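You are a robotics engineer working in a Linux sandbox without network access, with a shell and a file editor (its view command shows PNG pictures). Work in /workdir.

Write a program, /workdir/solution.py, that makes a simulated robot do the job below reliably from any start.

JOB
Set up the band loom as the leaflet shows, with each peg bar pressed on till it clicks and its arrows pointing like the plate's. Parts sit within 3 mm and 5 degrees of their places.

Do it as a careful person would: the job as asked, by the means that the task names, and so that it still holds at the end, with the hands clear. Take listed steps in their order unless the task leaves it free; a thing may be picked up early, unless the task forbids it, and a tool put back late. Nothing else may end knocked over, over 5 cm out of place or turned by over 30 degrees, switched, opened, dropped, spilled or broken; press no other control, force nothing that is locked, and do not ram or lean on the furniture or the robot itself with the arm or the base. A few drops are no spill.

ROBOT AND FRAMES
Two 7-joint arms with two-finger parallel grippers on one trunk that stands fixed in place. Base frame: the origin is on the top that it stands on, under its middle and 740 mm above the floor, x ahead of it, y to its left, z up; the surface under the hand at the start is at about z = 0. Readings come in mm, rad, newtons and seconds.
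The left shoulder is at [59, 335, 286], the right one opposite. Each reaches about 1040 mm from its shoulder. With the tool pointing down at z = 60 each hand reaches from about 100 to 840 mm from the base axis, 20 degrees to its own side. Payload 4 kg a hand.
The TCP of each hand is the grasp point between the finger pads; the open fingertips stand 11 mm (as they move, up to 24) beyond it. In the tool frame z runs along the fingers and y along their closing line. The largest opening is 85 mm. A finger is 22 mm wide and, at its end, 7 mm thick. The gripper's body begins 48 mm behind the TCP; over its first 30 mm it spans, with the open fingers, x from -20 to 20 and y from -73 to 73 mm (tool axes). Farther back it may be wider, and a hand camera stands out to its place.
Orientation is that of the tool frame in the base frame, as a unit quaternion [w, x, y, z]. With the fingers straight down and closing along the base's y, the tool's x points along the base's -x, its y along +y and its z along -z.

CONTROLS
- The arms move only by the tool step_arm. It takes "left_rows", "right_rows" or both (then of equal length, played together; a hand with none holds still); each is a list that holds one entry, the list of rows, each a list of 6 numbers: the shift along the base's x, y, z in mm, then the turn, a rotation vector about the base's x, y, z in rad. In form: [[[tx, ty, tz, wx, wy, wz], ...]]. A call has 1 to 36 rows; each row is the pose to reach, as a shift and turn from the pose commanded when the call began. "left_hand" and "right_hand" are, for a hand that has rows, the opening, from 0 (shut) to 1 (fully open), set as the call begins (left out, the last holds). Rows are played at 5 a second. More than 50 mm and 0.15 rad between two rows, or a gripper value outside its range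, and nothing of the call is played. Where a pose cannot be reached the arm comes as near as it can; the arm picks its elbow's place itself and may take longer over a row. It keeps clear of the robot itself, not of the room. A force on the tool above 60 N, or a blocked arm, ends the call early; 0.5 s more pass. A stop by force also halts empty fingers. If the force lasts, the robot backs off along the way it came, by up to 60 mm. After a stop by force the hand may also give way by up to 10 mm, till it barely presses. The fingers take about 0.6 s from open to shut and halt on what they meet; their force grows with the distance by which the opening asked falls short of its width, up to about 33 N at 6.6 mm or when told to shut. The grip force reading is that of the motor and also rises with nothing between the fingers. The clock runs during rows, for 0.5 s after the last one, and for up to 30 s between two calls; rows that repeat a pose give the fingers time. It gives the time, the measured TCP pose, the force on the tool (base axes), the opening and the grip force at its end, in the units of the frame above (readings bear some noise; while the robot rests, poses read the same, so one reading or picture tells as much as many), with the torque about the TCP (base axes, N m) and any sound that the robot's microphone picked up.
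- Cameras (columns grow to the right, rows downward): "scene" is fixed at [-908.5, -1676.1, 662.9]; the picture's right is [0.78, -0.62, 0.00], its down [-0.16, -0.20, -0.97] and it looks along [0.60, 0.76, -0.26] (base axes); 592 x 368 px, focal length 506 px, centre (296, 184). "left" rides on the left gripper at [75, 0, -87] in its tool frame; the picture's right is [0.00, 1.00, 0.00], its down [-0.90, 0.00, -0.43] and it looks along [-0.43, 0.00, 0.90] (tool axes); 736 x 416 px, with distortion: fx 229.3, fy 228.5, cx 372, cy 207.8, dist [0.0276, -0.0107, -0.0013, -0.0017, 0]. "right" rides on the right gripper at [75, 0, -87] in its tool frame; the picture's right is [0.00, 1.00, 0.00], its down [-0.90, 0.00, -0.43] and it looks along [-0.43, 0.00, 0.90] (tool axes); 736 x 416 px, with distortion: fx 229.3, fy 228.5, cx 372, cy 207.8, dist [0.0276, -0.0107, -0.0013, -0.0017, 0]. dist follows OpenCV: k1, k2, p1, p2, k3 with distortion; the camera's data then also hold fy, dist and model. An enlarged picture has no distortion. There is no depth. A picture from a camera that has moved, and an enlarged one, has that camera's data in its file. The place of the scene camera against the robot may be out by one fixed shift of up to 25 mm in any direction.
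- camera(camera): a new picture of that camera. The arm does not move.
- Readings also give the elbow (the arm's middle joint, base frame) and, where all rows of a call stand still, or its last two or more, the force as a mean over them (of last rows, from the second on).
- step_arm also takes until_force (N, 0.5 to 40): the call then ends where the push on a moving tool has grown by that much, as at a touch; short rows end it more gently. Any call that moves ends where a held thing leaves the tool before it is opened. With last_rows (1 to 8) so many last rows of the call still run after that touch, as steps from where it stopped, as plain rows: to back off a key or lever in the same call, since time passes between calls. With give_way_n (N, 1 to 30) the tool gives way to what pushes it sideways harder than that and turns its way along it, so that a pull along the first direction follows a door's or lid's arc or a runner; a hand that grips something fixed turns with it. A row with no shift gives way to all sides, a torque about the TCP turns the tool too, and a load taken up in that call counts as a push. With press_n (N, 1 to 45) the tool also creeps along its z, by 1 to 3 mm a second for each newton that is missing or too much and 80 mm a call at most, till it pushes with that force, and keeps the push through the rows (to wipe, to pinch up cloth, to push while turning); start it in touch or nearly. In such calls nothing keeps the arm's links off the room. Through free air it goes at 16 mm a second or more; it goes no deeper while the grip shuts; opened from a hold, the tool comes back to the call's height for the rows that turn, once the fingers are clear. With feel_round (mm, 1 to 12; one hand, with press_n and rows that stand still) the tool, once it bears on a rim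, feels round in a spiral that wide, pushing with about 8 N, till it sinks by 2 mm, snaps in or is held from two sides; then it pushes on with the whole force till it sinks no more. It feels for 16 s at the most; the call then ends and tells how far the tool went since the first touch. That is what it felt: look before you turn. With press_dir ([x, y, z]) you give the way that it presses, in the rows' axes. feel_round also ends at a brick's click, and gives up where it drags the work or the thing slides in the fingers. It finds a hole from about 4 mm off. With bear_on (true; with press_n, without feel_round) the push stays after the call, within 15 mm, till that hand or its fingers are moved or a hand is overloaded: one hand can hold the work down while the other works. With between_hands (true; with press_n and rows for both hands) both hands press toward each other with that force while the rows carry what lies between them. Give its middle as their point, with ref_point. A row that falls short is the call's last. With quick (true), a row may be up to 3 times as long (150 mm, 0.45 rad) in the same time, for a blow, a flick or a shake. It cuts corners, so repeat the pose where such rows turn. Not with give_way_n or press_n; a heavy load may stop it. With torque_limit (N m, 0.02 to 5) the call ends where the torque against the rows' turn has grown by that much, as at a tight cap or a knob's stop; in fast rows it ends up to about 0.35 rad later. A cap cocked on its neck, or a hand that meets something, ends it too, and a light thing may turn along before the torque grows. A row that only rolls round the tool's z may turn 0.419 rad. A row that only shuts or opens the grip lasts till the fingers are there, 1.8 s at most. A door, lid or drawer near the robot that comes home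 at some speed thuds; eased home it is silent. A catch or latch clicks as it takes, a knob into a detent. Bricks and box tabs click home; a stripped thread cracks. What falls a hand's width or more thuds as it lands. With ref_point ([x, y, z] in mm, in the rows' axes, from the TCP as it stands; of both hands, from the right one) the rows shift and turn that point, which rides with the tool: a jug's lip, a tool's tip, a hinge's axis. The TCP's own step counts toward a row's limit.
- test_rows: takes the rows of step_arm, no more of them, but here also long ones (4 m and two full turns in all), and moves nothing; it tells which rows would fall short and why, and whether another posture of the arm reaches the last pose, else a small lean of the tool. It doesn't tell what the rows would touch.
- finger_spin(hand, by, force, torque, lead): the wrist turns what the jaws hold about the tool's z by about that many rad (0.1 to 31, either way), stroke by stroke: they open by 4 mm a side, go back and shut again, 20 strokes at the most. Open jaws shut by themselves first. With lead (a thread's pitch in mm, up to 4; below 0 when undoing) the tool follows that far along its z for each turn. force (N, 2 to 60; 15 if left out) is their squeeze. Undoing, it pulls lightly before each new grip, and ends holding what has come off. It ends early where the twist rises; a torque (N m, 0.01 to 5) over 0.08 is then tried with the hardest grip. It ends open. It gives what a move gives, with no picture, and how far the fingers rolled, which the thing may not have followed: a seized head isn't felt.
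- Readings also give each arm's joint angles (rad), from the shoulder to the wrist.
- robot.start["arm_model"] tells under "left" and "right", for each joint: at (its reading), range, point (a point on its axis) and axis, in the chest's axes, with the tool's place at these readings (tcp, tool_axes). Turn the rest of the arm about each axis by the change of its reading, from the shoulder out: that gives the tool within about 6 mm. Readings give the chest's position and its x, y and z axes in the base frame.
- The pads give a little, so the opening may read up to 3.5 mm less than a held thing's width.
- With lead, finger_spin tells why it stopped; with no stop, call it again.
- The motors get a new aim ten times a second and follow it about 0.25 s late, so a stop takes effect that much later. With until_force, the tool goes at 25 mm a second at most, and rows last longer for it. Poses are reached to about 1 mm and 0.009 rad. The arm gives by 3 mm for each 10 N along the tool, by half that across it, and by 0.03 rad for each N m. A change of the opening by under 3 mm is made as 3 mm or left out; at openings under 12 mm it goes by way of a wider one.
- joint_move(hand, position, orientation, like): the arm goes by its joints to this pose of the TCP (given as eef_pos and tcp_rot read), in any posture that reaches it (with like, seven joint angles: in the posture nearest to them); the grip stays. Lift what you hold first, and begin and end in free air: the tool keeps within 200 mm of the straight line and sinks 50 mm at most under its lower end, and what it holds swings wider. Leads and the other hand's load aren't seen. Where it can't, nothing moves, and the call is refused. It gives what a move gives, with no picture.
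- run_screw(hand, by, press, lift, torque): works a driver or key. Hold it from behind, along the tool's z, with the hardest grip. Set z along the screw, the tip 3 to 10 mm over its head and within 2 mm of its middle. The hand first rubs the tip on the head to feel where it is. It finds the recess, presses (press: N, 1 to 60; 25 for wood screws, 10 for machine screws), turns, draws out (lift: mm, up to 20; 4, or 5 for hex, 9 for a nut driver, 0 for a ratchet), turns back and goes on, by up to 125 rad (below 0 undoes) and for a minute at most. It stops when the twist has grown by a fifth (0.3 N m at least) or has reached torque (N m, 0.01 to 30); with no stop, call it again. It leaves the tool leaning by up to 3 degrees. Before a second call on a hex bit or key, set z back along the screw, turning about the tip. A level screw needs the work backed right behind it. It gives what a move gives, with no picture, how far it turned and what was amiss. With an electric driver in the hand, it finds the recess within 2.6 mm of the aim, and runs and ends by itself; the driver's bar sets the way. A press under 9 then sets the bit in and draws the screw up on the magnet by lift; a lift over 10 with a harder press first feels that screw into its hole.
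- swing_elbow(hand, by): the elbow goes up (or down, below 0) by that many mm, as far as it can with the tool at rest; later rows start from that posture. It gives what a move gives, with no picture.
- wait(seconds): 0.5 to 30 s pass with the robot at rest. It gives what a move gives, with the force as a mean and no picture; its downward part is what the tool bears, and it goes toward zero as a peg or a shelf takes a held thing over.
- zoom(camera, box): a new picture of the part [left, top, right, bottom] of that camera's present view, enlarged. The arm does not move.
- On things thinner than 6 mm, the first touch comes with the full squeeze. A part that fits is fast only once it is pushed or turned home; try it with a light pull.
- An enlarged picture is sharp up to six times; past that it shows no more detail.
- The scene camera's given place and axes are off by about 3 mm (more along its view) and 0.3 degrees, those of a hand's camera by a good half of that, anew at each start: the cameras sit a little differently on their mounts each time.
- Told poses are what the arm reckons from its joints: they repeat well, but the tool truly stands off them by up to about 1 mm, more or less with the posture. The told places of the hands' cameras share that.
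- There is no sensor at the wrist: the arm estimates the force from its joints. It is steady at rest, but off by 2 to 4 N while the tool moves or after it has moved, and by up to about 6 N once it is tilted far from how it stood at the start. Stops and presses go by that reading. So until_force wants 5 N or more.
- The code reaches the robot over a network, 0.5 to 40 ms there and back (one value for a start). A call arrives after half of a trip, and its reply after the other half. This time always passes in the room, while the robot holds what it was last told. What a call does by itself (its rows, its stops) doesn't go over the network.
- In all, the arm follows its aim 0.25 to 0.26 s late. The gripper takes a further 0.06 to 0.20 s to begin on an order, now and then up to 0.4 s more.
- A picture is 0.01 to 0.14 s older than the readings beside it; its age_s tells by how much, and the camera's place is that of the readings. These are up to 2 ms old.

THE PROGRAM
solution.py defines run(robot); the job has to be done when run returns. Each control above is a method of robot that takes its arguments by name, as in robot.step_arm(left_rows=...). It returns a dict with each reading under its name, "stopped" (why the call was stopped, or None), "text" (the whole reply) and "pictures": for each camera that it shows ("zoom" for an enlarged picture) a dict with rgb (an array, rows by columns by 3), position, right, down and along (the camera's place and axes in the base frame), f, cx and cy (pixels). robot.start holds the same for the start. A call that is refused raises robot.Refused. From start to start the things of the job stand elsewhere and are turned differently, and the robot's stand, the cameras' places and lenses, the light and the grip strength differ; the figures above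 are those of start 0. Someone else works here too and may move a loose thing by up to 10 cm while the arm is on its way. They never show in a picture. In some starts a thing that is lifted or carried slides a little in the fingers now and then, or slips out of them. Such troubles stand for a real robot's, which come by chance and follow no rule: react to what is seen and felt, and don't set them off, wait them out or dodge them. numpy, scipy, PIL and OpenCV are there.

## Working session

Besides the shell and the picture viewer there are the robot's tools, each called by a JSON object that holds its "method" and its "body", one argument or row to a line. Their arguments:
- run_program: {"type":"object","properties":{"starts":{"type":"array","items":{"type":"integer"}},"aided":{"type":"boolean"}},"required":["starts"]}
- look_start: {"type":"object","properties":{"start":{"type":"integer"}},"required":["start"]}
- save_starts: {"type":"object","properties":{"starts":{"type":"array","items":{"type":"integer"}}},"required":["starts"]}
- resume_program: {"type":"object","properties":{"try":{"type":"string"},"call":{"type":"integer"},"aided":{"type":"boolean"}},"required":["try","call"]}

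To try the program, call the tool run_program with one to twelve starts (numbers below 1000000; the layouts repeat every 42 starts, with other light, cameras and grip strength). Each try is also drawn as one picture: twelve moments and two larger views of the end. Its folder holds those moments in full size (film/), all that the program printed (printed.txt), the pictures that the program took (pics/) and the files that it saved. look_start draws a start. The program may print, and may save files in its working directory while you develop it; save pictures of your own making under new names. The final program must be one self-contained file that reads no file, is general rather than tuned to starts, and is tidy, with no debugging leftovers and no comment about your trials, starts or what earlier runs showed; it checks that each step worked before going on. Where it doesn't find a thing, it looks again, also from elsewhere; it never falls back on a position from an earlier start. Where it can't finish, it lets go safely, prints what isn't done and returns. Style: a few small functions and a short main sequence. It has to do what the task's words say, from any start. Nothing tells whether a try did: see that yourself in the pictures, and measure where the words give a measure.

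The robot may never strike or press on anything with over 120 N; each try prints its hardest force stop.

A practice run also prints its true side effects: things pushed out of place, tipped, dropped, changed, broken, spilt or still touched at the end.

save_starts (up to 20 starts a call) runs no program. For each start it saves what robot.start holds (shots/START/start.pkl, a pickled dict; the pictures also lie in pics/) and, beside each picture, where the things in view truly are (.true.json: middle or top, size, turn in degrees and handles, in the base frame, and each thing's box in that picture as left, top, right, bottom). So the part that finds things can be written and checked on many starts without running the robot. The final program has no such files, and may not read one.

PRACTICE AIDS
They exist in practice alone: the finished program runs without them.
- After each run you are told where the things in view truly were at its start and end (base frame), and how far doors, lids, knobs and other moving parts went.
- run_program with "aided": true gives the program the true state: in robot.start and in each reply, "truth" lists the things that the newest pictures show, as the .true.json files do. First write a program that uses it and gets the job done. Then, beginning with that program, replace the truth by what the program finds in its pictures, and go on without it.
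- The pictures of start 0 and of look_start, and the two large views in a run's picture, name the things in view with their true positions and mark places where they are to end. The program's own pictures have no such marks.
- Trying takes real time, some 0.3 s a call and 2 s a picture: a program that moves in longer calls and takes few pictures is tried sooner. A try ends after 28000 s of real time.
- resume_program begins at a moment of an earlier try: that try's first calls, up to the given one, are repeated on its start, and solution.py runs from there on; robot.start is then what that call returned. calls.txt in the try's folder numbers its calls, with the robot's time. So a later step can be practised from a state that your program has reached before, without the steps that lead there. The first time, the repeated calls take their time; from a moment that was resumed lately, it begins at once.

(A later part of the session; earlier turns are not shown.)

```bash
cd /workdir && cat src/20_kin.py src/25_room.py src/30_arm.py
```

```text
# ---------------------------------------------------------------- the robot's shape

UPPER_ARM, FOREARM, HAND = 420.8, 314.4, 309.5
SHOULDER = {"left": np.array([60.0, 330, 286]), "right": np.array([60.0, -330, 286])}
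JOINT_SIGN = {"left": np.array([-1, 1, 1, 1, 1, 1, 1]), "right": np.array([1, 1, -1, 1, -1, 1, -1])}
JOINT_LOW = np.array([-2.2, -0.7, -1.7, 0.35, -2.5, 0.3, -2.93])
JOINT_HIGH = np.array([2.2, 1.7, 1.7, 2.48, 2.5, 1.95, 2.93])
SWINGS = (0.0, -0.5, 0.5, -1.0, 1.0)    # choices of the third joint, which swings the elbow
FLANGE = np.diag([-1.0, -1, 1])


def forward(side, q):
    """Tool poses and elbow places for rows of joint angles."""
    upper = spin(2, q[:, 0]) @ spin(1, q[:, 1])
    fore = upper @ spin(2, q[:, 2]) @ spin(1, q[:, 3])
    R = fore @ spin(2, q[:, 4]) @ spin(1, q[:, 5]) @ spin(2, q[:, 6]) @ FLANGE
    elbow = SHOULDER[side] + UPPER_ARM * upper[:, :, 2]
    T = np.tile(np.eye(4), (len(q), 1, 1))
    T[:, :3, :3], T[:, :3, 3] = R, elbow + FOREARM * fore[:, :, 2] + HAND * R[:, :, 2]
    return T, elbow


def inverse(side, T, swing):
    """Joint angles for tool poses and elbow swings; NaN where out of reach."""
    w = T[..., :3, 3] - HAND * T[..., :3, 2] - SHOULDER[side]
    with np.errstate(invalid="ignore"):
        q4 = np.arccos(((w ** 2).sum(-1) - UPPER_ARM ** 2 - FOREARM ** 2) / (2 * UPPER_ARM * FOREARM))
        q3, q4 = np.broadcast_arrays(swing, q4)
        out, aside = FOREARM * np.sin(q4) * np.cos(q3), FOREARM * np.sin(q4) * np.sin(q3)
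        ahead = np.sqrt(w[..., 0] ** 2 + w[..., 1] ** 2 - aside ** 2)
        q1 = np.arctan2(w[..., 1], w[..., 0]) - np.arctan2(aside, ahead)
        q2 = np.arctan2(ahead, w[..., 2]) - np.arctan2(out, UPPER_ARM + FOREARM * np.cos(q4))
        fore = spin(2, q1) @ spin(1, q2) @ spin(2, q3) @ spin(1, q4)
        M = np.swapaxes(fore, -1, -2) @ T[..., :3, :3] @ FLANGE
        return np.stack([q1, q2, q3, q4, np.arctan2(M[..., 1, 2], M[..., 0, 2]), np.arccos(M[..., 2, 2]),
                         np.arctan2(M[..., 2, 1], -M[..., 2, 0])], -1)


def within_limits(q, allowance=0.0):
    return ((q > JOINT_LOW - allowance) & (q < JOINT_HIGH + allowance)).all(-1)


def predict(side, q, poses):
    """The joint path of step_arm along tool poses: it always takes the smallest joint step."""
    path = [q]
    for goal in poses:
        for _ in range(2):
            T = forward(side, q + np.vstack([np.zeros(7), 1e-4 * np.eye(7)]))[0]
            moves = np.concatenate([T[1:], goal[None]])
            turns = moves[:, :3, :3] @ T[0, :3, :3].T
            d = np.c_[(moves - T[0])[:, :3, 3] / 1000, (turns - turns.transpose(0, 2, 1))[:, [2, 0, 1], [1, 2, 0]] / 2]
            J = d[:7].T / 1e-4
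            q = q + J.T @ np.linalg.solve(J @ J.T + 1e-5 * np.eye(6), d[7])
        path.append(q)


def fingertip(opening):
    """How far the fingertips stand beyond the TCP."""
    return np.sqrt(57.15 ** 2 - (opening / 2 - 5) ** 2) - 32.2


def hand_balls(opening):
    """Balls (x, y, z, radius with margin) that wrap the hand, in the tool frame."""
    tip, half = fingertip(opening), opening / 2
    finger = [(x, half + 3.5, tip - 3.5, 3.5) for x in (-7.5, 0, 7.5)]
    finger += [(x, half + 6, tip - back, 7.5) for x in (-4, 4) for back in (14, 24, 34)]
    finger += [(x, y, z, 17) for x in (-5, 5) for y, z in ((half + 16, tip - 54), (half / 2 + 38, -56))]
    finger += [(0, 58, -78, 21), (-47, 8, -84, 18), (-47, 8, -104, 18), (82, 6, -97, 26), (58, 26, -147, 26)]
    body = [(0, 0, -74, 30), (55, 0, -115, 18)] + [(0, 0, -z, 48) for z in (120, 155, 190, 230, 270)]
    return np.array(finger + [(x, -y, z, r) for x, y, z, r in finger] + body + [(0, 0, -HAND, 62)])


def robot_balls(side, q, hand):
    """Centres and radii of the balls round an arm and its hand, for rows of joint angles."""
    T, elbow = forward(side, q)
    wrist = T[:, :3, 3] - HAND * T[:, :3, 2]
    links = [SHOULDER[side] + t * (elbow - SHOULDER[side]) for t in (0.5, 0.67, 0.84, 1)]
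    links += [elbow + t * (wrist - elbow) for t in (0.2, 0.4, 0.6, 0.8)]
    centres = np.concatenate([apply(T, hand[:, :3]), np.stack(links, 1)], 1)
    return centres, np.r_[hand[:, 3], 80, 80, 85, 90, 80, 65, 62, 62]


def block(T, half, radius=0.0):
    """An obstacle: a box with these half sizes, grown by a radius."""
    return np.r_[T[:3, :3].ravel(), T[:3, 3] @ T[:3, :3], half, radius]


def box_round(points, T):
    return block(T @ pose(*(points.min(0) + points.max(0)) / 2), np.ptp(points, axis=0) / 2)


def block_corners(b):
    return (cuboid(*np.outer(b[12:15] + b[15], (-1, 1))) + b[9:12]) @ b[:9].reshape(3, 3).T


def rod(a, b, radius):
    a, b = np.array(a, float), np.array(b, float)
    d = b - a
    T = pose(*(a + b) / 2, yaw=np.degrees(np.arctan2(d[1], d[0])), pitch=-np.degrees(np.arcsin(d[2] / norm(d))))
    return block(T, (norm(d) / 2, 0, 0), radius)


def clearance(centres, radii, blocks):
    """The least distance between each set of balls and the obstacles."""
    B = np.array(blocks, np.float32)
    axes = B[:, :9].reshape(-1, 3, 3).transpose(1, 2, 0).reshape(3, -1)
    local = (centres.astype(np.float32) @ axes).reshape(centres.shape[:2] + (3, len(B)))
    out = np.abs(local - B[:, 9:12].T) - B[:, 12:15].T
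    distance = np.sqrt((np.maximum(out, 0) ** 2).sum(2)) + np.minimum(out.max(2), 0) - B[:, 15]
    return (distance.min(2) - radii).min(1)


TRUNK = [rod((0, 0, -40), (0, 0, 15), 64), block(pose(-22, 0, 87), (102, 25, 18), 10),
         rod((0, 0, 100), (-165, 0, 720), 35), rod((-165, 0, 720), (-110, 0, 830), 70)]
TRUNK += [rod((60, y, 0), (60, y, 200), 54) for y in (330, -330)]
TRUNK += [rod((60, y, 230), (60, y, 300), 68) for y in (330, -330)]
TABLE = block(pose(z=-50), (3000, 3000, 49))

COLUMNS = [prism(arc(60, y, 52), 0, 330) for y in (330, -330)] + [prism(arc(0, 0, 58), 0, 50), cuboid((-125, 85), (-30, 30), (60, 110))]


def part_blocks(colour, T):
    """A part as obstacles: its body, and its pegs, dovetail or shaft."""
    body, *rest = SHAPES[colour]
    if colour in PEGS:
        return [box_round(body, T)] + [block(T @ pose(x, 0, 17), (1.7, 1.7, 6.5), 2.5) for x in peg_places(PEGS[colour])]
    return [box_round(body, T), box_round(rest[0] if rest else cuboid((45, 99), (-2, 8), (4, 9)), T)]


def plate_blocks(T):
    """The plate as obstacles: its slab, and the hook's cradles."""
    cradles = [block(T @ pose(x, HOOK_Y, 11), (half, 12, 11)) for x, half in ((-94, 10), (-18, 3))]
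    return [block(T @ pose(z=PLATE_TOP / 2), (124, 95, PLATE_TOP / 2))] + cradles


def load_balls(colour, in_hand):
    """Balls round a part that the hand carries."""
    body = SHAPES[colour][0]
    (back, _, low), (front, half, high) = body.min(0), body.max(0)
    xs = np.linspace(back + 6, 95 if colour == "orange" else front, 6)
    balls = [(x, y, (low + high) / 2, 8) for x in xs for y in {8 - half, half - 8}]
    balls += [(x, 0, 22, 5) for x in xs if colour in PEGS]
    return np.c_[apply(in_hand, np.array(balls)[:, :3]), np.array(balls)[:, 3]]

# ---------------------------------------------------------------- the room, from wide pictures

CELL = 5
GRID = np.stack(np.meshgrid(np.arange(-100.0, 1000, CELL), np.arange(-1100.0, 1100, CELL), 0, indexing="ij"), -1)[:, :, 0]


@lru_cache(16)
def from_above(shot):
    """A picture's colours and labels (-1 where unseen) on a grid over the table."""
    uv = shot.project(GRID)
    rgb = sample(shot.rgb, uv)
    return rgb, np.where(sample(1 - shot.hidden, uv) > 0, shot.distances(rgb).argmin(0), -1)


def morph(mask, operation, rows, columns):
    return cv2.morphologyEx(mask.astype(np.uint8), operation, np.ones((rows, columns), np.uint8)) > 0


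def patches(mask):
    """The grid points of each connected patch."""
    count, index = cv2.connectedComponents(mask.astype(np.uint8))
    return [GRID[index == k][:, :2].astype(np.float32) for k in range(1, count)]


def find_wall(shots, axis, beyond):
    """Where the table ends along x or y: at the farthest long dark line with paler paint behind it."""
    junction = np.zeros(GRID.shape[:2], bool)
    for shot in shots:
        rgb, labels = from_above(shot)
        blue, light = raw_tint(rgb)[..., 1] - shot.wood[1], np.log(rgb[..., 1] + 4)
        blue_before, blue_behind, light_before, light_behind, label_before, label_behind = (
            np.roll(image, cells, axis) for image in (blue, light, labels) for cells in (4, -3))
        junction |= ((label_before == WOOD) & (label_behind >= 0) & (blue_behind - blue_before > 0.06)
                     & ((light_before + light_behind) / 2 - light > 0.12))
    length = morph(junction, cv2.MORPH_DILATE, 2 - axis, 1 + axis).sum(1 - axis) * CELL
    places = GRID[:, 0, 0] if axis == 0 else GRID[0, :, 1]
    long = places[(length >= np.clip(0.8 * length[places > beyond].max(), 100, 300)) & (places > beyond)]
    return long[-1] - 3 * CELL if len(long) else beyond


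def find_leaflets(shots, back_wall):
    """Obstacles for the leaflets, which lean back from a long white edge on the table."""
    front = np.zeros(GRID.shape[:2], bool)
    for shot in shots:
        labels = from_above(shot)[1]
        covered = sum(np.roll(labels != WOOD, -cells, 0) for cells in range(16)) >= 14
        front |= (labels == PAPER) & (np.roll(labels, -1, 0) == PAPER) & (np.roll(labels, 1, 0) == WOOD) & covered
    front = morph(morph(front & (GRID[..., 0] > 300), cv2.MORPH_DILATE, 3, 1), cv2.MORPH_OPEN, 1, 15)
    leaflets = []
    for edge in patches(morph(front, cv2.MORPH_CLOSE, 1, 21)):
        slope, x = np.polyfit(edge[:, 1], edge[:, 0], 1)
        left = edge[:, 1].max()
        right = min(edge[:, 1].min(), left - 420)
        y = (left + right) / 2
        if edge[:, 0].mean() < back_wall - 60 and np.ptp(edge[:, 1]) > 100:
            sheet = pose(x + slope * y - CELL / 2, y, yaw=-np.degrees(np.arctan(slope)), pitch=30)
            leaflets.append(block(sheet @ pose(100, 0, 135), (100, (left - right) / 2 + 8, 185)))
    return leaflets


def find_plate(shots):
    """The pose of the plate, or None."""
    views = np.array([from_above(shot)[1] for shot in shots])
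    best, most = None, 0.5
    for points in patches((views == PLATE).any(0) & ~(views == WOOD).any(0)):
        (x, y), size, yaw = cv2.minAreaRect(points)
        if np.abs(np.sort(size) - (190, 248)).max() > 30:
            continue
        ends = [pose(x, y, yaw=yaw + turn + 90 * (size[0] < size[1])) for turn in (0, 180)]
        arrow = max(ends, key=lambda T: sum(np.sum(shot.labels[shot.draw(ARROW, T) > shot.hidden] == PAPER) for shot in shots))
        for shot in shots:
            T, agreed = shot.fit(SHAPES["plate"], "plate", arrow)
            agreed *= np.mean(sample(1 - shot.hidden, shot.project(apply(T, CORNERS["plate"]))[None])) ** 0.5
            if agreed > most:
                best, most = T, agreed
    return best


def find_clutter(shots, known):
    """Obstacles, strip by strip, for whatever stands on the table besides the known obstacles."""
    seen, bare = np.zeros((2,) + GRID.shape[:2], bool)
    for shot in shots:
        rgb, labels = from_above(shot)
        grey = rgb[..., 1].astype(np.uint8)
        near = (labels >= 0) & (norm(GRID - shot.camera[:3, 3], axis=2) < 620) & (GRID[..., 0] > 100)
        seen |= near
        bare |= near & (labels == WOOD) & (grey > 0.75 * cv2.medianBlur(grey, 15))
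    away = np.zeros(GRID.shape[:2])
    away[seen & ~bare] = clearance(GRID[seen & ~bare][:, None] + 10 * UP, 0, known)
    index = cv2.connectedComponents((away > 10).astype(np.uint8))[1]
    clutter = np.isin(index, np.flatnonzero(np.bincount(index[away > 40], minlength=1) >= 6))
    strip = np.arange(len(GRID))[:, None] // 6
    blocks = []
    for k in np.unique(strip[clutter.any(1)]):
        for points in patches(morph(clutter & (strip == k), cv2.MORPH_CLOSE, 7, 9)):
            blocks.append(block(pose(*(points.min(0) + points.max(0)) / 2), (*np.ptp(points, axis=0) / 2, 55), 5))
    return blocks


# ---------------------------------------------------------------- moving an arm

class Arm:
    """One arm with its gripper and camera."""

    def __init__(self, robot, side):
        self.robot, self.side, self.clicks = robot, side, 0
        self.read(robot.start)
        self.aim = self.tool        # the pose last commanded, from which rows count
        self.hover = None           # the pose from which the hand went down
        self.lens = robot.start["pictures"][side]
        self.eye = inv(self.tool) @ camera_pose(self.lens)
        self.wood, self.calibrated = None, False
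        self.load, self.in_hand = None, None    # the part in the fingers and its pose in the tool frame

    def read(self, reply):
        w, x, y, z = reply[self.side + "_tcp_rot"]
        self.tool = pose(*reply[self.side + "_eef_pos"])
        self.tool[:3, :3] = Rotation.from_quat([x, y, z, w]).as_matrix()
        self.joints = JOINT_SIGN[self.side] * reply[self.side + "_joint angles"]
        self.opening = reply[self.side + "_grip_width"]
        self.clicks += "snap" in reply.get("heard", "")

    def call(self, control, **arguments):
        """Makes a move; tells why it was stopped or refused, if it was."""
        try:
            reply = control(**arguments)
        except self.robot.Refused as refusal:
            return str(refusal)
        self.read(reply)
        return reply["stopped"]

    def posture(self):
        """The joint angles of the simple arm model at the present tool pose."""
        q = inverse(self.side, self.tool, self.joints[2])
        return q if np.abs(q - self.joints).max() < 0.3 else self.joints

    def play(self, poses, opening=None, step=49.0, **options):
        """Moves straight from pose to pose; tells why the arm stopped early, if it did."""
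        if opening is not None:
            options[self.side + "_hand"] = float(np.clip(opening / 85, 0, 1))
        poses = [T for a, b in zip([self.aim, *poses], poses) for T in straight(a, b, step)]
        for first in range(0, len(poses), 36):
            rows = poses[first:first + 36]
            options[self.side + "_rows"] = [[change(self.aim, T).tolist() for T in rows]]
            stopped = self.call(self.robot.step_arm, **options)
            far, turn = gap(self.tool, rows[-1])
            self.aim = self.tool if stopped or "press_n" in options or far > 3 or turn > 1.5 else rows[-1]
            if stopped:
                return stopped
        return None

    def grip(self, opening):
        """Sets the fingers, with the tool at rest."""
        return self.play([self.aim] * 2, opening)

    def back_off(self):
        """Goes back up to where the hand came down from."""
        return None if self.hover is None else self.play([self.hover], step=15)

    def set_joints(self, q, goal):
        x, y, z, w = Rotation.from_matrix(goal[:3, :3]).as_quat().tolist()
        stopped = self.call(self.robot.joint_move, hand=self.side, position=goal[:3, 3].tolist(),
                            orientation=[w, x, y, z], like=(JOINT_SIGN[self.side] * q).tolist())
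        self.aim = self.tool
        return stopped

    def follow(self, way, is_clear, then=(), opening=None):
        """Moves along a joint path, by rows if the elbow will behave and else by joint moves."""
        poses = forward(self.side, way)[0]
        rows, last, self.hover = [], self.aim, None
        for T, following in zip(poses, poses[1:]):
            far, turn = gap(last, following)
            if far > 47 or turn > 8.2:
                rows.append(last := T)
        rows.append(poses[-1])
        likely = predict(self.side, way[0], rows + list(then))
        smooth = np.abs(np.diff(likely[:len(rows) + 1], axis=0)).max() < 0.4
        if smooth and is_clear(likely[:len(rows) + 1], likely[len(rows):]):
            return self.play(rows, opening)
        covered = np.r_[0, np.abs(np.diff(way, axis=0)).max(1).cumsum()]
        legs = int(covered[-1] / 0.8) + 1
        for k in range(1, legs + 1):
            i = np.abs(covered - covered[-1] * k / legs).argmin()
            if stopped := self.set_joints(way[i], poses[i]):
                return stopped
        return self.play([poses[-1]], opening)

    def zoom(self, at, span):
        size, f = np.array(self.lens["rgb"].shape[1::-1]), self.lens["f"]
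        local = apply(inv(self.tool @ self.eye), at[None])[0]
        half = size / size[1] * np.clip(span * f / local[2], 40, size[1] / 2)
        middle = np.clip(local[:2] / local[2] * f + (self.lens["cx"], self.lens["cy"]), half, size - half)
        box = np.r_[middle - half, middle + half].round().astype(int).tolist()
        return self.robot.zoom(camera=self.side, box=box)["pictures"]["zoom"]

    def look(self, at=None, span=75.0, close=False):
        """A wide picture, or an enlarged one that shows at least this span round a point.

        The robot and its load are masked; in a close look at a part, only the hand is.
        """
        picture = self.robot.camera(camera=self.side)["pictures"][self.side] if at is None else self.zoom(at, span)
        turned = camera_pose(picture) @ inv(self.eye)
        self.tool = shifted(turned, (self.tool - turned)[:3, 3])
        if at is None and self.opening > 84 and not self.calibrated:
            self.calibrate(picture)
        shot = Shot(picture, self.tool @ self.eye, self.wood)
        shot.draw(hand_shape(self.opening), self.tool, shot.hidden)
        if not close:
            shot.draw(COLUMNS, np.eye(4), shot.hidden)
        if self.load and not close:
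            shot.draw(SHAPES[self.load.colour], self.tool @ self.in_hand, shot.hidden)
        return shot

    def calibrate(self, picture):
        """Learns the table's tint, and from the open finger pads where the camera truly sits."""
        self.wood = wood_tint(picture["rgb"])
        shot = Shot(picture, self.tool @ self.eye, self.wood)
        outer = [cuboid((4, 14), (s * 47.6, s * 72), (-50, 17)) for s in (1, -1)]
        roots = [cuboid((-15, 15), (s * 39, s * 72), (-50, -18)) for s in (1, -1)]
        shot.draw(outer + roots, self.tool, shot.hidden)
        pads, agreed = shot.fit(pad_shape(), "dark", self.tool, (5, 5, 5, 1e-4, 1e-4, 1e-4), (10, 6, 4, 3, 3))
        self.calibrated = agreed > 0.6
        if self.calibrated:
            self.eye = inv(self.tool) @ shifted(shot.camera, (self.tool - pads)[:3, 3])

    def blocks(self, q):
        """This arm as an obstacle to the other one."""
        (T,), (elbow,) = forward(self.side, q[None])
        wrist = T[:3, 3] - HAND * T[:3, 2]
        return [rod(SHOULDER[self.side], elbow, 75), rod(elbow, wrist, 65), rod(wrist, T[:3, 3], 60),
                block(T @ pose(20, 0, -70), (80, 75, 95), 15)]


def straight(start, goal, step):
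    """Poses along the straight way to a goal, close enough together for rows."""
    d = change(start, goal)
    n = int(max(norm(d[:3]) / step, norm(d[3:]) / 0.147)) + 1
    return [twist(np.r_[start[:3, 3], 0, 0, 0] + d * k / n) @ shifted(start, -start[:3, 3]) for k in range(1, n + 1)]


def joint_line(*postures):
    legs = [np.linspace(a, b, int(np.abs(b - a).max() / 0.012) + 2)[1:] for a, b in zip(postures, postures[1:])]
    return np.vstack([postures[0]] + legs)
```

```bash
cd /workdir && cat src/40_table.py src/50_plan.py
```

```text
# ---------------------------------------------------------------- what is where

class Table:
    """All that is known about the things on the table."""

    def __init__(self):
        self.walls, self.leaflets, self.clutter = [], [], []    # obstacles
        self.left_wall = None
        self.plate = self.plate_at_first = None
        self.loose = []
        self.filled = []        # slots that hold their part
        self.doubt = None       # a place where things may not be as they are thought to be
        self.failed = []        # tool poses from which a move went wrong

    def things(self, but=None):
        """The colour and pose of each part."""
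        return [(part.colour, part.pose) for part in self.loose if part is not but] + self.seated(but=but)

    def seated(self, colours=STOCK, but=None):
        return [(slot.colour, self.plate @ slot.place) for slot in self.filled if slot.colour in colours and slot is not but]

    def fixtures(self):
        return TRUNK + self.walls + self.leaflets + self.clutter

    def obstacles(self, but=None):
        blocks = [TABLE] + self.fixtures() + ([] if self.plate is None else plate_blocks(self.plate))
        return blocks + [b for colour, T in self.things(but) for b in part_blocks(colour, T)]

    def missing(self):
        return STOCK - Counter(colour for colour, _ in self.things())

    def failures(self, place, within):
        return sum(norm(tool[:3, 3] - place) < within for tool in self.failed)

    def near(self, colour, place, within):
        """The loose part of a colour that lies nearest to a place."""
        parts = [part for part in self.loose if part.colour == colour and norm(part.centre - place) < within]
        return min(parts, key=lambda part: norm(part.centre - place), default=None)

    def lose(self, part, place=None):
        self.doubt = part.centre if place is None else place
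        self.loose = [other for other in self.loose if other is not part]

    def move_plate(self, T):
        for part in self.loose:
            if part.askew and (np.abs(apply(inv(self.plate), part.centre[None])[0, :2]) < (124, 95)).all():
                part.pose = T @ inv(self.plate) @ part.pose
        self.plate = T

    def is_vacant(self, slot, but):
        """Whether no loose part but the given one lies in a slot's place."""
        blocks = [b for part in self.loose if part is not but for b in part_blocks(part.colour, part.pose)]
        return not blocks or clearance(apply(self.plate @ slot.place, bulk(slot.colour))[None], 0, blocks)[0] > 3

    def forget(self, shot):
        """Forgets the loose parts in whose places a picture shows the bare table or plate."""
        for part in self.loose:
            if shot.shows_bare(SHAPES[part.colour], part.pose, 0.75):
                self.lose(part)

    def note(self, shot):
        """Takes in the parts that a picture shows lying on the table."""
        shot, seen = shot.without(self.seated()), []
        for found in find_parts(shot):
            part = self.near(found.colour, found.centre, 22)
            if part is None:
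                self.loose.append(part := found)
            elif found.grain < max(1.2 * part.grain, 0.5):
                part.pose, part.score, part.grain, part.askew = found.pose, found.score, found.grain, False
            seen.append(part)
        self.forget(shot)
        return seen

    def add_askew(self, part):
        """Takes in a part that lies on something, which may be its slot."""
        for slot in SLOTS:
            far, turn = gap(part.pose, self.plate @ slot.place)
            if slot.colour == part.colour and slot not in self.filled and far < 2.5 and min(turn, 180 - turn) < 6:
                return self.filled.append(slot)
        return self.loose.append(part)

    def unexplained(self, shot, colour):
        """Hides the known things in a picture; gives the mask of the largest patch of a colour that is left."""
        own = np.isin(shot.labels, [NAMES.index(name) for name in (colour, "teal" if colour == "blue" else colour)])
        shot.draw([block_corners(b) for b in self.leaflets + self.clutter], np.eye(4), shot.hidden)
        for other, T in self.things():
            rim = 1 + 2 * int(np.ceil(1.5 / shot.grain(T[:3, 3])))
            shot.hidden |= morph(shot.draw(SHAPES[other], T), cv2.MORPH_DILATE, rim, rim) & (~own | (other == colour))
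        grain = shot.grain(shot.locate(shot.centre, 0))
        speck, gaps = max(2, round(2 / grain)), round(25 / grain)
        own = morph(own & (shot.hidden == 0), cv2.MORPH_OPEN, speck, speck)
        count, index = cv2.connectedComponents(morph(own, cv2.MORPH_CLOSE, gaps, gaps).astype(np.uint8))
        places = shot.locate(np.argwhere(own)[:, ::-1], 15)
        in_kit = (norm(places - self.plate[:3, 3], axis=1) < 600) & (places[:, 1] > self.plate[1, 3] - KIT_HALF_WIDTH)
        areas = np.bincount(index[own], in_kit & (places[:, 0] > -70), count) * grain ** 2
        patch = binary_fill_holes(own & (index == areas.argmax())) & (shot.hidden == 0)
        return patch.astype(np.uint8) if areas.max() > 100 else None

# ---------------------------------------------------------------- planning

HOVER = 60.0        # how far from a grip or a place the hand stops to look
TIP_GAP = 2.0       # between the fingertips and what a part stands on


@dataclass(eq=False)
class Grip:
    tool: np.ndarray    # in the part's frame
    width: float
    opening: float      # before the grip and after it
    cost: float = 0.0
    slack: float = 3.0  # how far the shut fingers may be from the width
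    margin: float = 1.5     # kept between the fingers and other things


@dataclass(eq=False)
class Move:
    """A part is taken with a grip, let go at a pose, and then rests at a pose."""
    arm: Arm
    part: Part
    grip: Grip
    release: np.ndarray
    rest: np.ndarray
    slot: Slot | None       # None for a free spot on the table
    cost: float


def is_upright(part):
    return part.pose[2, 2] > 0.9 and not part.askew


def is_overturned(part):
    return part.pose[2, 2] < -0.9


def flip_angle(part):
    """Turned this far and let go, a part drops onto its next side."""
    return 80 if is_overturned(part) else 65


def pinch(part, frame, width, tilt, play=14, aside=0.0, tip_z=None):
    """Two grips, one for each camera side, along the y of a level frame and leaning toward its x."""
    lean = np.radians(tilt)
    tip_z = TIP_GAP + 11 * abs(np.sin(lean)) if tip_z is None else tip_z
    tips = frame @ pose(aside, 0, tip_z, pitch=tilt)
    return [Grip(inv(part.pose) @ tips @ pose(z=fingertip(width), yaw=yaw) @ DOWN, width, min(width + play, 85), abs(lean))
            for yaw in (0, 180)]


def placing_grips(part):
    """Upright grips from above, with which a part can go straight to its slot."""
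    if not is_upright(part):
        return []
    if part.colour in PEGS:
        return pinch(part, part.pose, 16, 0, tip_z=3.0)
    if part.colour == "orange":
        return pinch(part, part.pose, 12, 0)
    grips = pinch(part, part.pose, 54, 0, tip_z=10.0)
    grips[1].cost += 1      # from this side the camera gets a poorer view of the plate
    return grips


def lying_frame(part):
    """A level frame on the edge over which a part tips toward upright, with x toward the side that rises."""
    frame = pose(*part.centre[:2], yaw=heading(part.pose, 0 if is_overturned(part) else 2))
    return frame @ pose(apply(inv(frame) @ part.pose, CORNERS[part.colour])[:, 0].min())


def flipping_grips(part):
    """Grips on the ends of that edge, as deep as the table allows before and after the flip."""
    frame, grips = lying_frame(part), []
    width = np.ptp(apply(inv(frame) @ part.pose, CORNERS[part.colour])[:, 1])
    for tilt in (10, 20, 30, 40):
        a, b = np.radians([tilt, flip_angle(part) - tilt])
        back, aside = np.linalg.solve([[np.cos(a), -np.sin(a)], [np.cos(b), np.sin(b)]], TIP_GAP + 11 * np.sin([a, b]))
        x, z = back * np.sin(a) + aside * np.cos(a), back * np.cos(a) - aside * np.sin(a)
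        grips += [replace(grip, cost=abs(tilt - 28) / 25) for grip in pinch(part, frame, width, tilt, 12, x, z)]
    return grips


def jaw_room(tips, opening, blocks):
    """How far both fingers and the space between them are from obstacles."""
    balls = [ball for ball in hand_balls(opening) if ball[2] > -20]
    balls += [(x, y, fingertip(opening) - 3.5, 3.5) for x in (-7.5, 7.5) for y in np.linspace(-opening, opening, 9) / 2]
    tool, balls = tips @ pose(z=fingertip(opening)) @ DOWN, np.array(balls)
    return clearance(apply(tool, balls[:, :3])[None], balls[:, 3], blocks)[0]


def deepest_grips(part, blocks, frame, tilt, cost, margin=1.5):
    """The grips along a level frame's y that go as far down on a part as its neighbours allow."""
    points = apply(part.pose, bulk(part.colour))
    lowest = points[:, 2].min() + TIP_GAP + 11 * abs(np.sin(np.radians(tilt)))
    for z, play in itertools.product(np.arange(lowest, points[:, 2].max(), 1.5), (14, 7)):
        local = apply(inv(frame @ pose(z=z, pitch=tilt)), points)
        held = local[(np.abs(local[:, 0]) < 11) & (local[:, 2] > 0)]
        if len(held) < 20 or min(np.ptp(held[:, 0]) / 2, held[:, 2].max()) < 4 or np.ptp(held[:, 1]) > 82:
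            break
        width, middle = np.ptp(held[:, 1]), frame @ pose(y=(held[:, 1].min() + held[:, 1].max()) / 2)
        if jaw_room(middle @ pose(z=z, pitch=tilt), min(width + play, 85), blocks) > margin:
            cost += (z - lowest) / 6 + max(8 - held[:, 2].max(), 0) / 2
            return [replace(grip, cost=grip.cost + cost + (14 + width - grip.opening) / 7, slack=85, margin=margin)
                    for grip in pinch(part, middle, width, tilt, play, tip_z=z)]
    return []


def shifting_grips(table, part):
    """Any grips that will do to carry a part to a better spot. The fingers just fit into the lanes between the rows."""
    blocks = [b for b in table.obstacles(part) if b is TABLE or clearance(part.centre[None, None], 90, [b]) < 0]
    grips, square = [], heading(part.pose, int(abs(part.pose[2, 0]) > 0.8))
    for turn, x, tilt in itertools.product((0, 90, 22, -22, 45, -45), range(-30, 31, 15), range(-52, 53, 13)):
        skew = abs(x) + abs(turn) % 90
        if skew < 25 or part.colour not in CUPS:    # a cup squirts out of a grip on its corner
            grips += deepest_grips(part, blocks, pose(*part.centre[:2], yaw=square + turn) @ pose(x), tilt, skew / 20)
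    for y in LANES if part.askew else ():
        grips += deepest_grips(part, blocks, table.plate @ pose(y=y, yaw=90), 0, 0, margin=0.0)
    return grips


def approach(tool, shares=(1, 0.7, 0.45, 0.25, 0.1, 0)):
    """Poses from the hover down to a tool pose, or to each of several."""
    back = UP - tool[..., :3, 2]
    back *= HOVER / norm(back, axis=-1, keepdims=True)
    return np.stack([shifted(tool, share * back) for share in shares], -3)


def hover_costs(side, start, tools):
    """For each tool pose and elbow swing: the postures above it and at it, and the cost of going there."""
    ends = inverse(side, approach(tools, (1, 0))[:, None], np.array(SWINGS)[:, None])
    hover = ends[:, :, 0]
    slack = np.minimum(hover - JOINT_LOW, JOINT_HIGH - hover).min(-1)
    cost = 0.5 * norm(hover - start, axis=-1) + 0.5 * np.abs(hover[..., 2]) + 4 * np.maximum(0.2 - slack, 0)
    return ends, np.where(within_limits(ends).all(-1), cost, np.inf)


def stances(side, start, tools, opening, blocks, margin=1.5, extra=0.0):
    """Yields cost, index and hover posture of the tool poses that the arm can go down to, cheapest first."""
    ends, costs = hover_costs(side, start, tools)
    costs = costs + np.reshape(extra, (-1, 1))
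    hand, ready = hand_balls(opening), []
    for k in np.argsort(costs.min(1))[:np.isfinite(costs.min(1)).sum()]:
        while ready and ready[0][0] <= costs[k].min():
            yield heapq.heappop(ready)
        if (clearance(apply(approach(tools[k]), hand[:, :3]), hand[:, 3], blocks) < [8] + [margin] * 5).any():
            continue
        swings = np.flatnonzero(np.isfinite(costs[k]))
        room = clearance(*robot_balls(side, ends[k, swings].reshape(-1, 7), hand[-1:]), blocks).reshape(-1, 2).min(1)
        totals = costs[k, swings] + np.where(room > 10, np.maximum(40 - room, 0) / 12, np.inf)
        if np.isfinite(totals.min()):
            heapq.heappush(ready, (totals.min(), k, ends[k, swings[totals.argmin()], 0]))
    yield from sorted(ready)


def free_spots(table, part, keep_from):
    """Places on the table with their costs; those near a part and the plate, with room around, are cheap."""
    grid = [(x, table.plate[1, 3] + y) for x in range(130, 620, 25) for y in range(-375, 500, 25)]
    spots = np.c_[np.vstack([part.centre[:2], grid]), np.full(len(grid) + 1, 15.0)]
    blocks = [b for b in table.obstacles(part) if b is not TABLE]
    blocks += [b for slot in LEAFLET[-1] for b in part_blocks(slot.colour, table.plate @ slot.place)]
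    blocks += [block(pose(*place), (0, 0, 0), 110) for place in keep_from]
    room = clearance(spots[:, None], 0, blocks) - np.ptp(CORNERS[part.colour][:, 0]) / 2
    far_from_all = clearance(spots[:, None] + 60 * UP, 0, table.fixtures())
    cost = (norm(spots - table.plate[:3, 3], axis=1) + norm(spots - part.centre, axis=1)) / 400
    cost += np.maximum(30 - room, 0) / 40 + np.maximum(140 - far_from_all, 0) / 60
    chosen = []
    for k in np.argsort(cost):
        if room[k] > 5 and (norm(spots[chosen] - spots[k], axis=1) > (45 if len(chosen) < 24 else 70)).all():
            chosen.append(k)
    return zip(spots[chosen], cost[chosen]), blocks


def table_goals(table, part, flip=False, keep_from=()):
    """Poses at the release and at rest, and costs, that put a part on a free spot."""
    if flip:
        on_edge = inv(lying_frame(part)) @ part.pose
        release, rest = (pose(8, z=z, pitch=-turn) @ on_edge for turn, z in ((flip_angle(part), 1), (90, 0)))
    else:
        rest = shifted(part.pose, -np.r_[part.centre[:2], apply(part.pose, CORNERS[part.colour])[:, 2].min()])
        release = shifted(rest, UP)
    spots, blocks = free_spots(table, part, keep_from)
    goals = [(pose(x, y, yaw=yaw), cost + table.failures((x, y, 25), 35)) for (x, y, _), cost in spots
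             for yaw in range(0, 360, 30)]
    balls = np.vstack([load_balls(part.colour, T) for T in (release, rest)])
    rooms = clearance(apply(np.reshape([T for T, _ in goals], (-1, 4, 4)), balls[:, :3]), balls[:, 3], blocks)
    return [(T @ release, T @ rest, cost) for (T, cost), room in zip(goals, rooms) if room > 14]


def moves(arms, table, part, grips, goals, slot=None):
    """Yields the ways to take a part to the goals, cheapest first."""
    def picks(arm, blocks):
        for grip in grips:
            tool = part.pose @ grip.tool
            failures = sum(max(gap(tool, failed)) < 12 for failed in table.failed)
            if failures < 3:
                for cost, _, posture in stances(arm.side, arm.joints, tool[None], grip.opening, blocks, grip.margin):
                    yield cost + grip.cost + 3 * failures, grip, posture

    def ends(arm, blocks, cost, grip, posture):
        releases, rests, costs = map(np.array, zip(*goals))
        for total, k, _ in stances(arm.side, posture, releases @ grip.tool, release_opening(grip, slot), blocks,
                                   0.0 if slot else 1.5, cost + costs):
            yield Move(arm, part, grip, releases[k], rests[k], slot, total)

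    ways = []
    for arm in arms if goals else ():
        blocks = np.array(table.obstacles(part) + other_arm(arms, arm))
        ways += [ends(arm, blocks, *pick) for pick in sorted(picks(arm, blocks), key=lambda pick: pick[0])[:8]]
    return heapq.merge(*ways, key=lambda move: move.cost)


def release_opening(grip, slot):
    """Among the rows of pegs the fingers may only just let go."""
    return grip.width + 4 if slot else grip.opening


def parked(side):
    """The posture in which an arm waits, high above the table."""
    return np.array([0, -0.15, 0, 1.15, 0, 1.8, 1.57 if side == "left" else -1.57])


def other_arm(arms, arm):
    other = arms[arms[0] is arm]
    return other.blocks(parked(other.side))


def varied(moves):
    """Leaves out the moves that end much like an earlier one."""
    ends = []
    for move in itertools.islice(moves, 1500):
        alike = [turn for far, turn in (gap(move.rest, end) for end in ends) if far < 30]
        if len(alike) < 3 and min(alike, default=180) > 40:
            ends.append(move.rest)
            yield move


def placings(arms, table, slot, margin=0.0):
    """Yields the arms and grips that could hold a part in its slot, if no loose part were in the way."""
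    part, blocks = Part(slot.colour, table.plate @ slot.place), [TABLE] + table.fixtures()
    for arm, grip in itertools.product(arms, placing_grips(part)):
        if any(stances(arm.side, arm.joints, (part.pose @ grip.tool)[None], release_opening(grip, slot),
                       blocks + other_arm(arms, arm), min(margin, 2))):
            yield arm, grip


def can_reach(arms, table, slot, margin=0.0):
    balls = load_balls(slot.colour, table.plate @ slot.place)
    room = clearance(balls[None, :, :3], balls[:, 3], table.fixtures())[0]
    return room > margin and any(placings(arms, table, slot, margin))


def handy_goals(arms, table, slot, goals):
    """The goals from which an arm could take a part on to its slot."""
    rests = np.reshape([rest for _, rest, _ in goals], (-1, 4, 4))
    handy = [np.isfinite(hover_costs(arm.side, arm.joints, rests @ grip.tool)[1]).any(1)
             for arm, grip in placings(arms, table, slot)]
    return [goal for goal, *ways in zip(goals, *handy) if any(ways)]


def plan(arms, table, part, slot, steps):
    """The first of at most so many moves that bring a part to its slot, with the cost of all; or None."""
    goal = table.plate @ slot.place
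    direct = next(moves(arms, table, part, placing_grips(part), [(goal, goal, 0)], slot), None)
    if steps == 1 or direct and table.failures(part.centre, 35) < 2:
        return direct
    flip, found = steps == 2 + is_overturned(part) and not is_upright(part), []
    grips = flipping_grips(part) if flip else shifting_grips(table, part)
    goals = table_goals(table, part, flip)
    goals = handy_goals(arms, table, slot, goals) if steps == 2 else goals
    for k, move in enumerate(varied(moves(arms, table, part, grips, goals))):
        if k >= (24 if not found else 8 if steps == 2 else 3):
            break
        before, part.pose = part.pose, move.rest
        following = plan(arms, table, part, slot, steps - 1)
        part.pose = before
        if following:
            move.cost += following.cost + (following.arm is not move.arm)
            found.append(move)
    return min(found, key=lambda move: move.cost, default=direct)


def direct_moves(arms, table, slots):
    """Yields first moves that lead to filling one of the slots, the simplest first."""
    def order(part):
        return table.failures(part.centre, 40) // 2, not is_upright(part), norm(part.centre - table.plate[:3, 3])

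    slots = [slot for slot in slots if can_reach(arms, table, slot)]
    for slot, steps in itertools.product(slots, (2, 3)):
        for part in sorted(table.loose, key=order):
            fits = part.colour == slot.colour and not part.askew and table.is_vacant(slot, part)
            if fits and (move := plan(arms, table, part, slot, steps + is_overturned(part))):
                yield move


def clearing_moves(arms, table, parts, keep_from=()):
    """Yields moves that just take one of the parts to a free spot."""
    for part in parts:
        goals = table_goals(table, part, keep_from=keep_from)
        yield from itertools.islice(moves(arms, table, part, shifting_grips(table, part), goals), 1)


def next_move(arms, table, slots):
    """Fetches what lies askew, else works toward the slots, else clears what may be in the way; or None."""
    colours = {slot.colour for slot in slots}
    wanted = [part.centre for part in table.loose if part.colour in colours]
    wanted += [(table.plate @ slot.place)[:3, 3] for slot in slots]
    in_the_way = [part for part in table.loose if any(0 < norm(part.centre - place) < 130 for place in wanted)]
    return next(itertools.chain(clearing_moves(arms, table, [part for part in table.loose if part.askew]),
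                                direct_moves(arms, table, slots), clearing_moves(arms, table, in_the_way, wanted)), None)


def roomy_places(arms, table, slots):
    """Yields poses of the plate, close to its first one, at which all the slots can be reached."""
    trial = copy.copy(table)
    others = table.fixtures() + [b for part in table.loose for b in part_blocks(part.colour, part.pose)]
    slides = itertools.product(range(-42, 43, 6), range(-42, 43, 6), (0, 10, -10, 20, -20))
    for x, y, yaw in sorted(slides, key=lambda slide: norm(slide) + abs(slide[2]) / 2):
        trial.plate = shifted(table.plate_at_first @ pose(yaw=yaw), (x, y, 0))
        rim = apply(trial.plate, bulk("plate")[::9])
        if (np.hypot(x, y) < 43 and clearance(rim[None], 0, others)[0] > 4
                and all(can_reach(arms, trial, slot, 6) for slot in slots)):
            yield trial.plate
```

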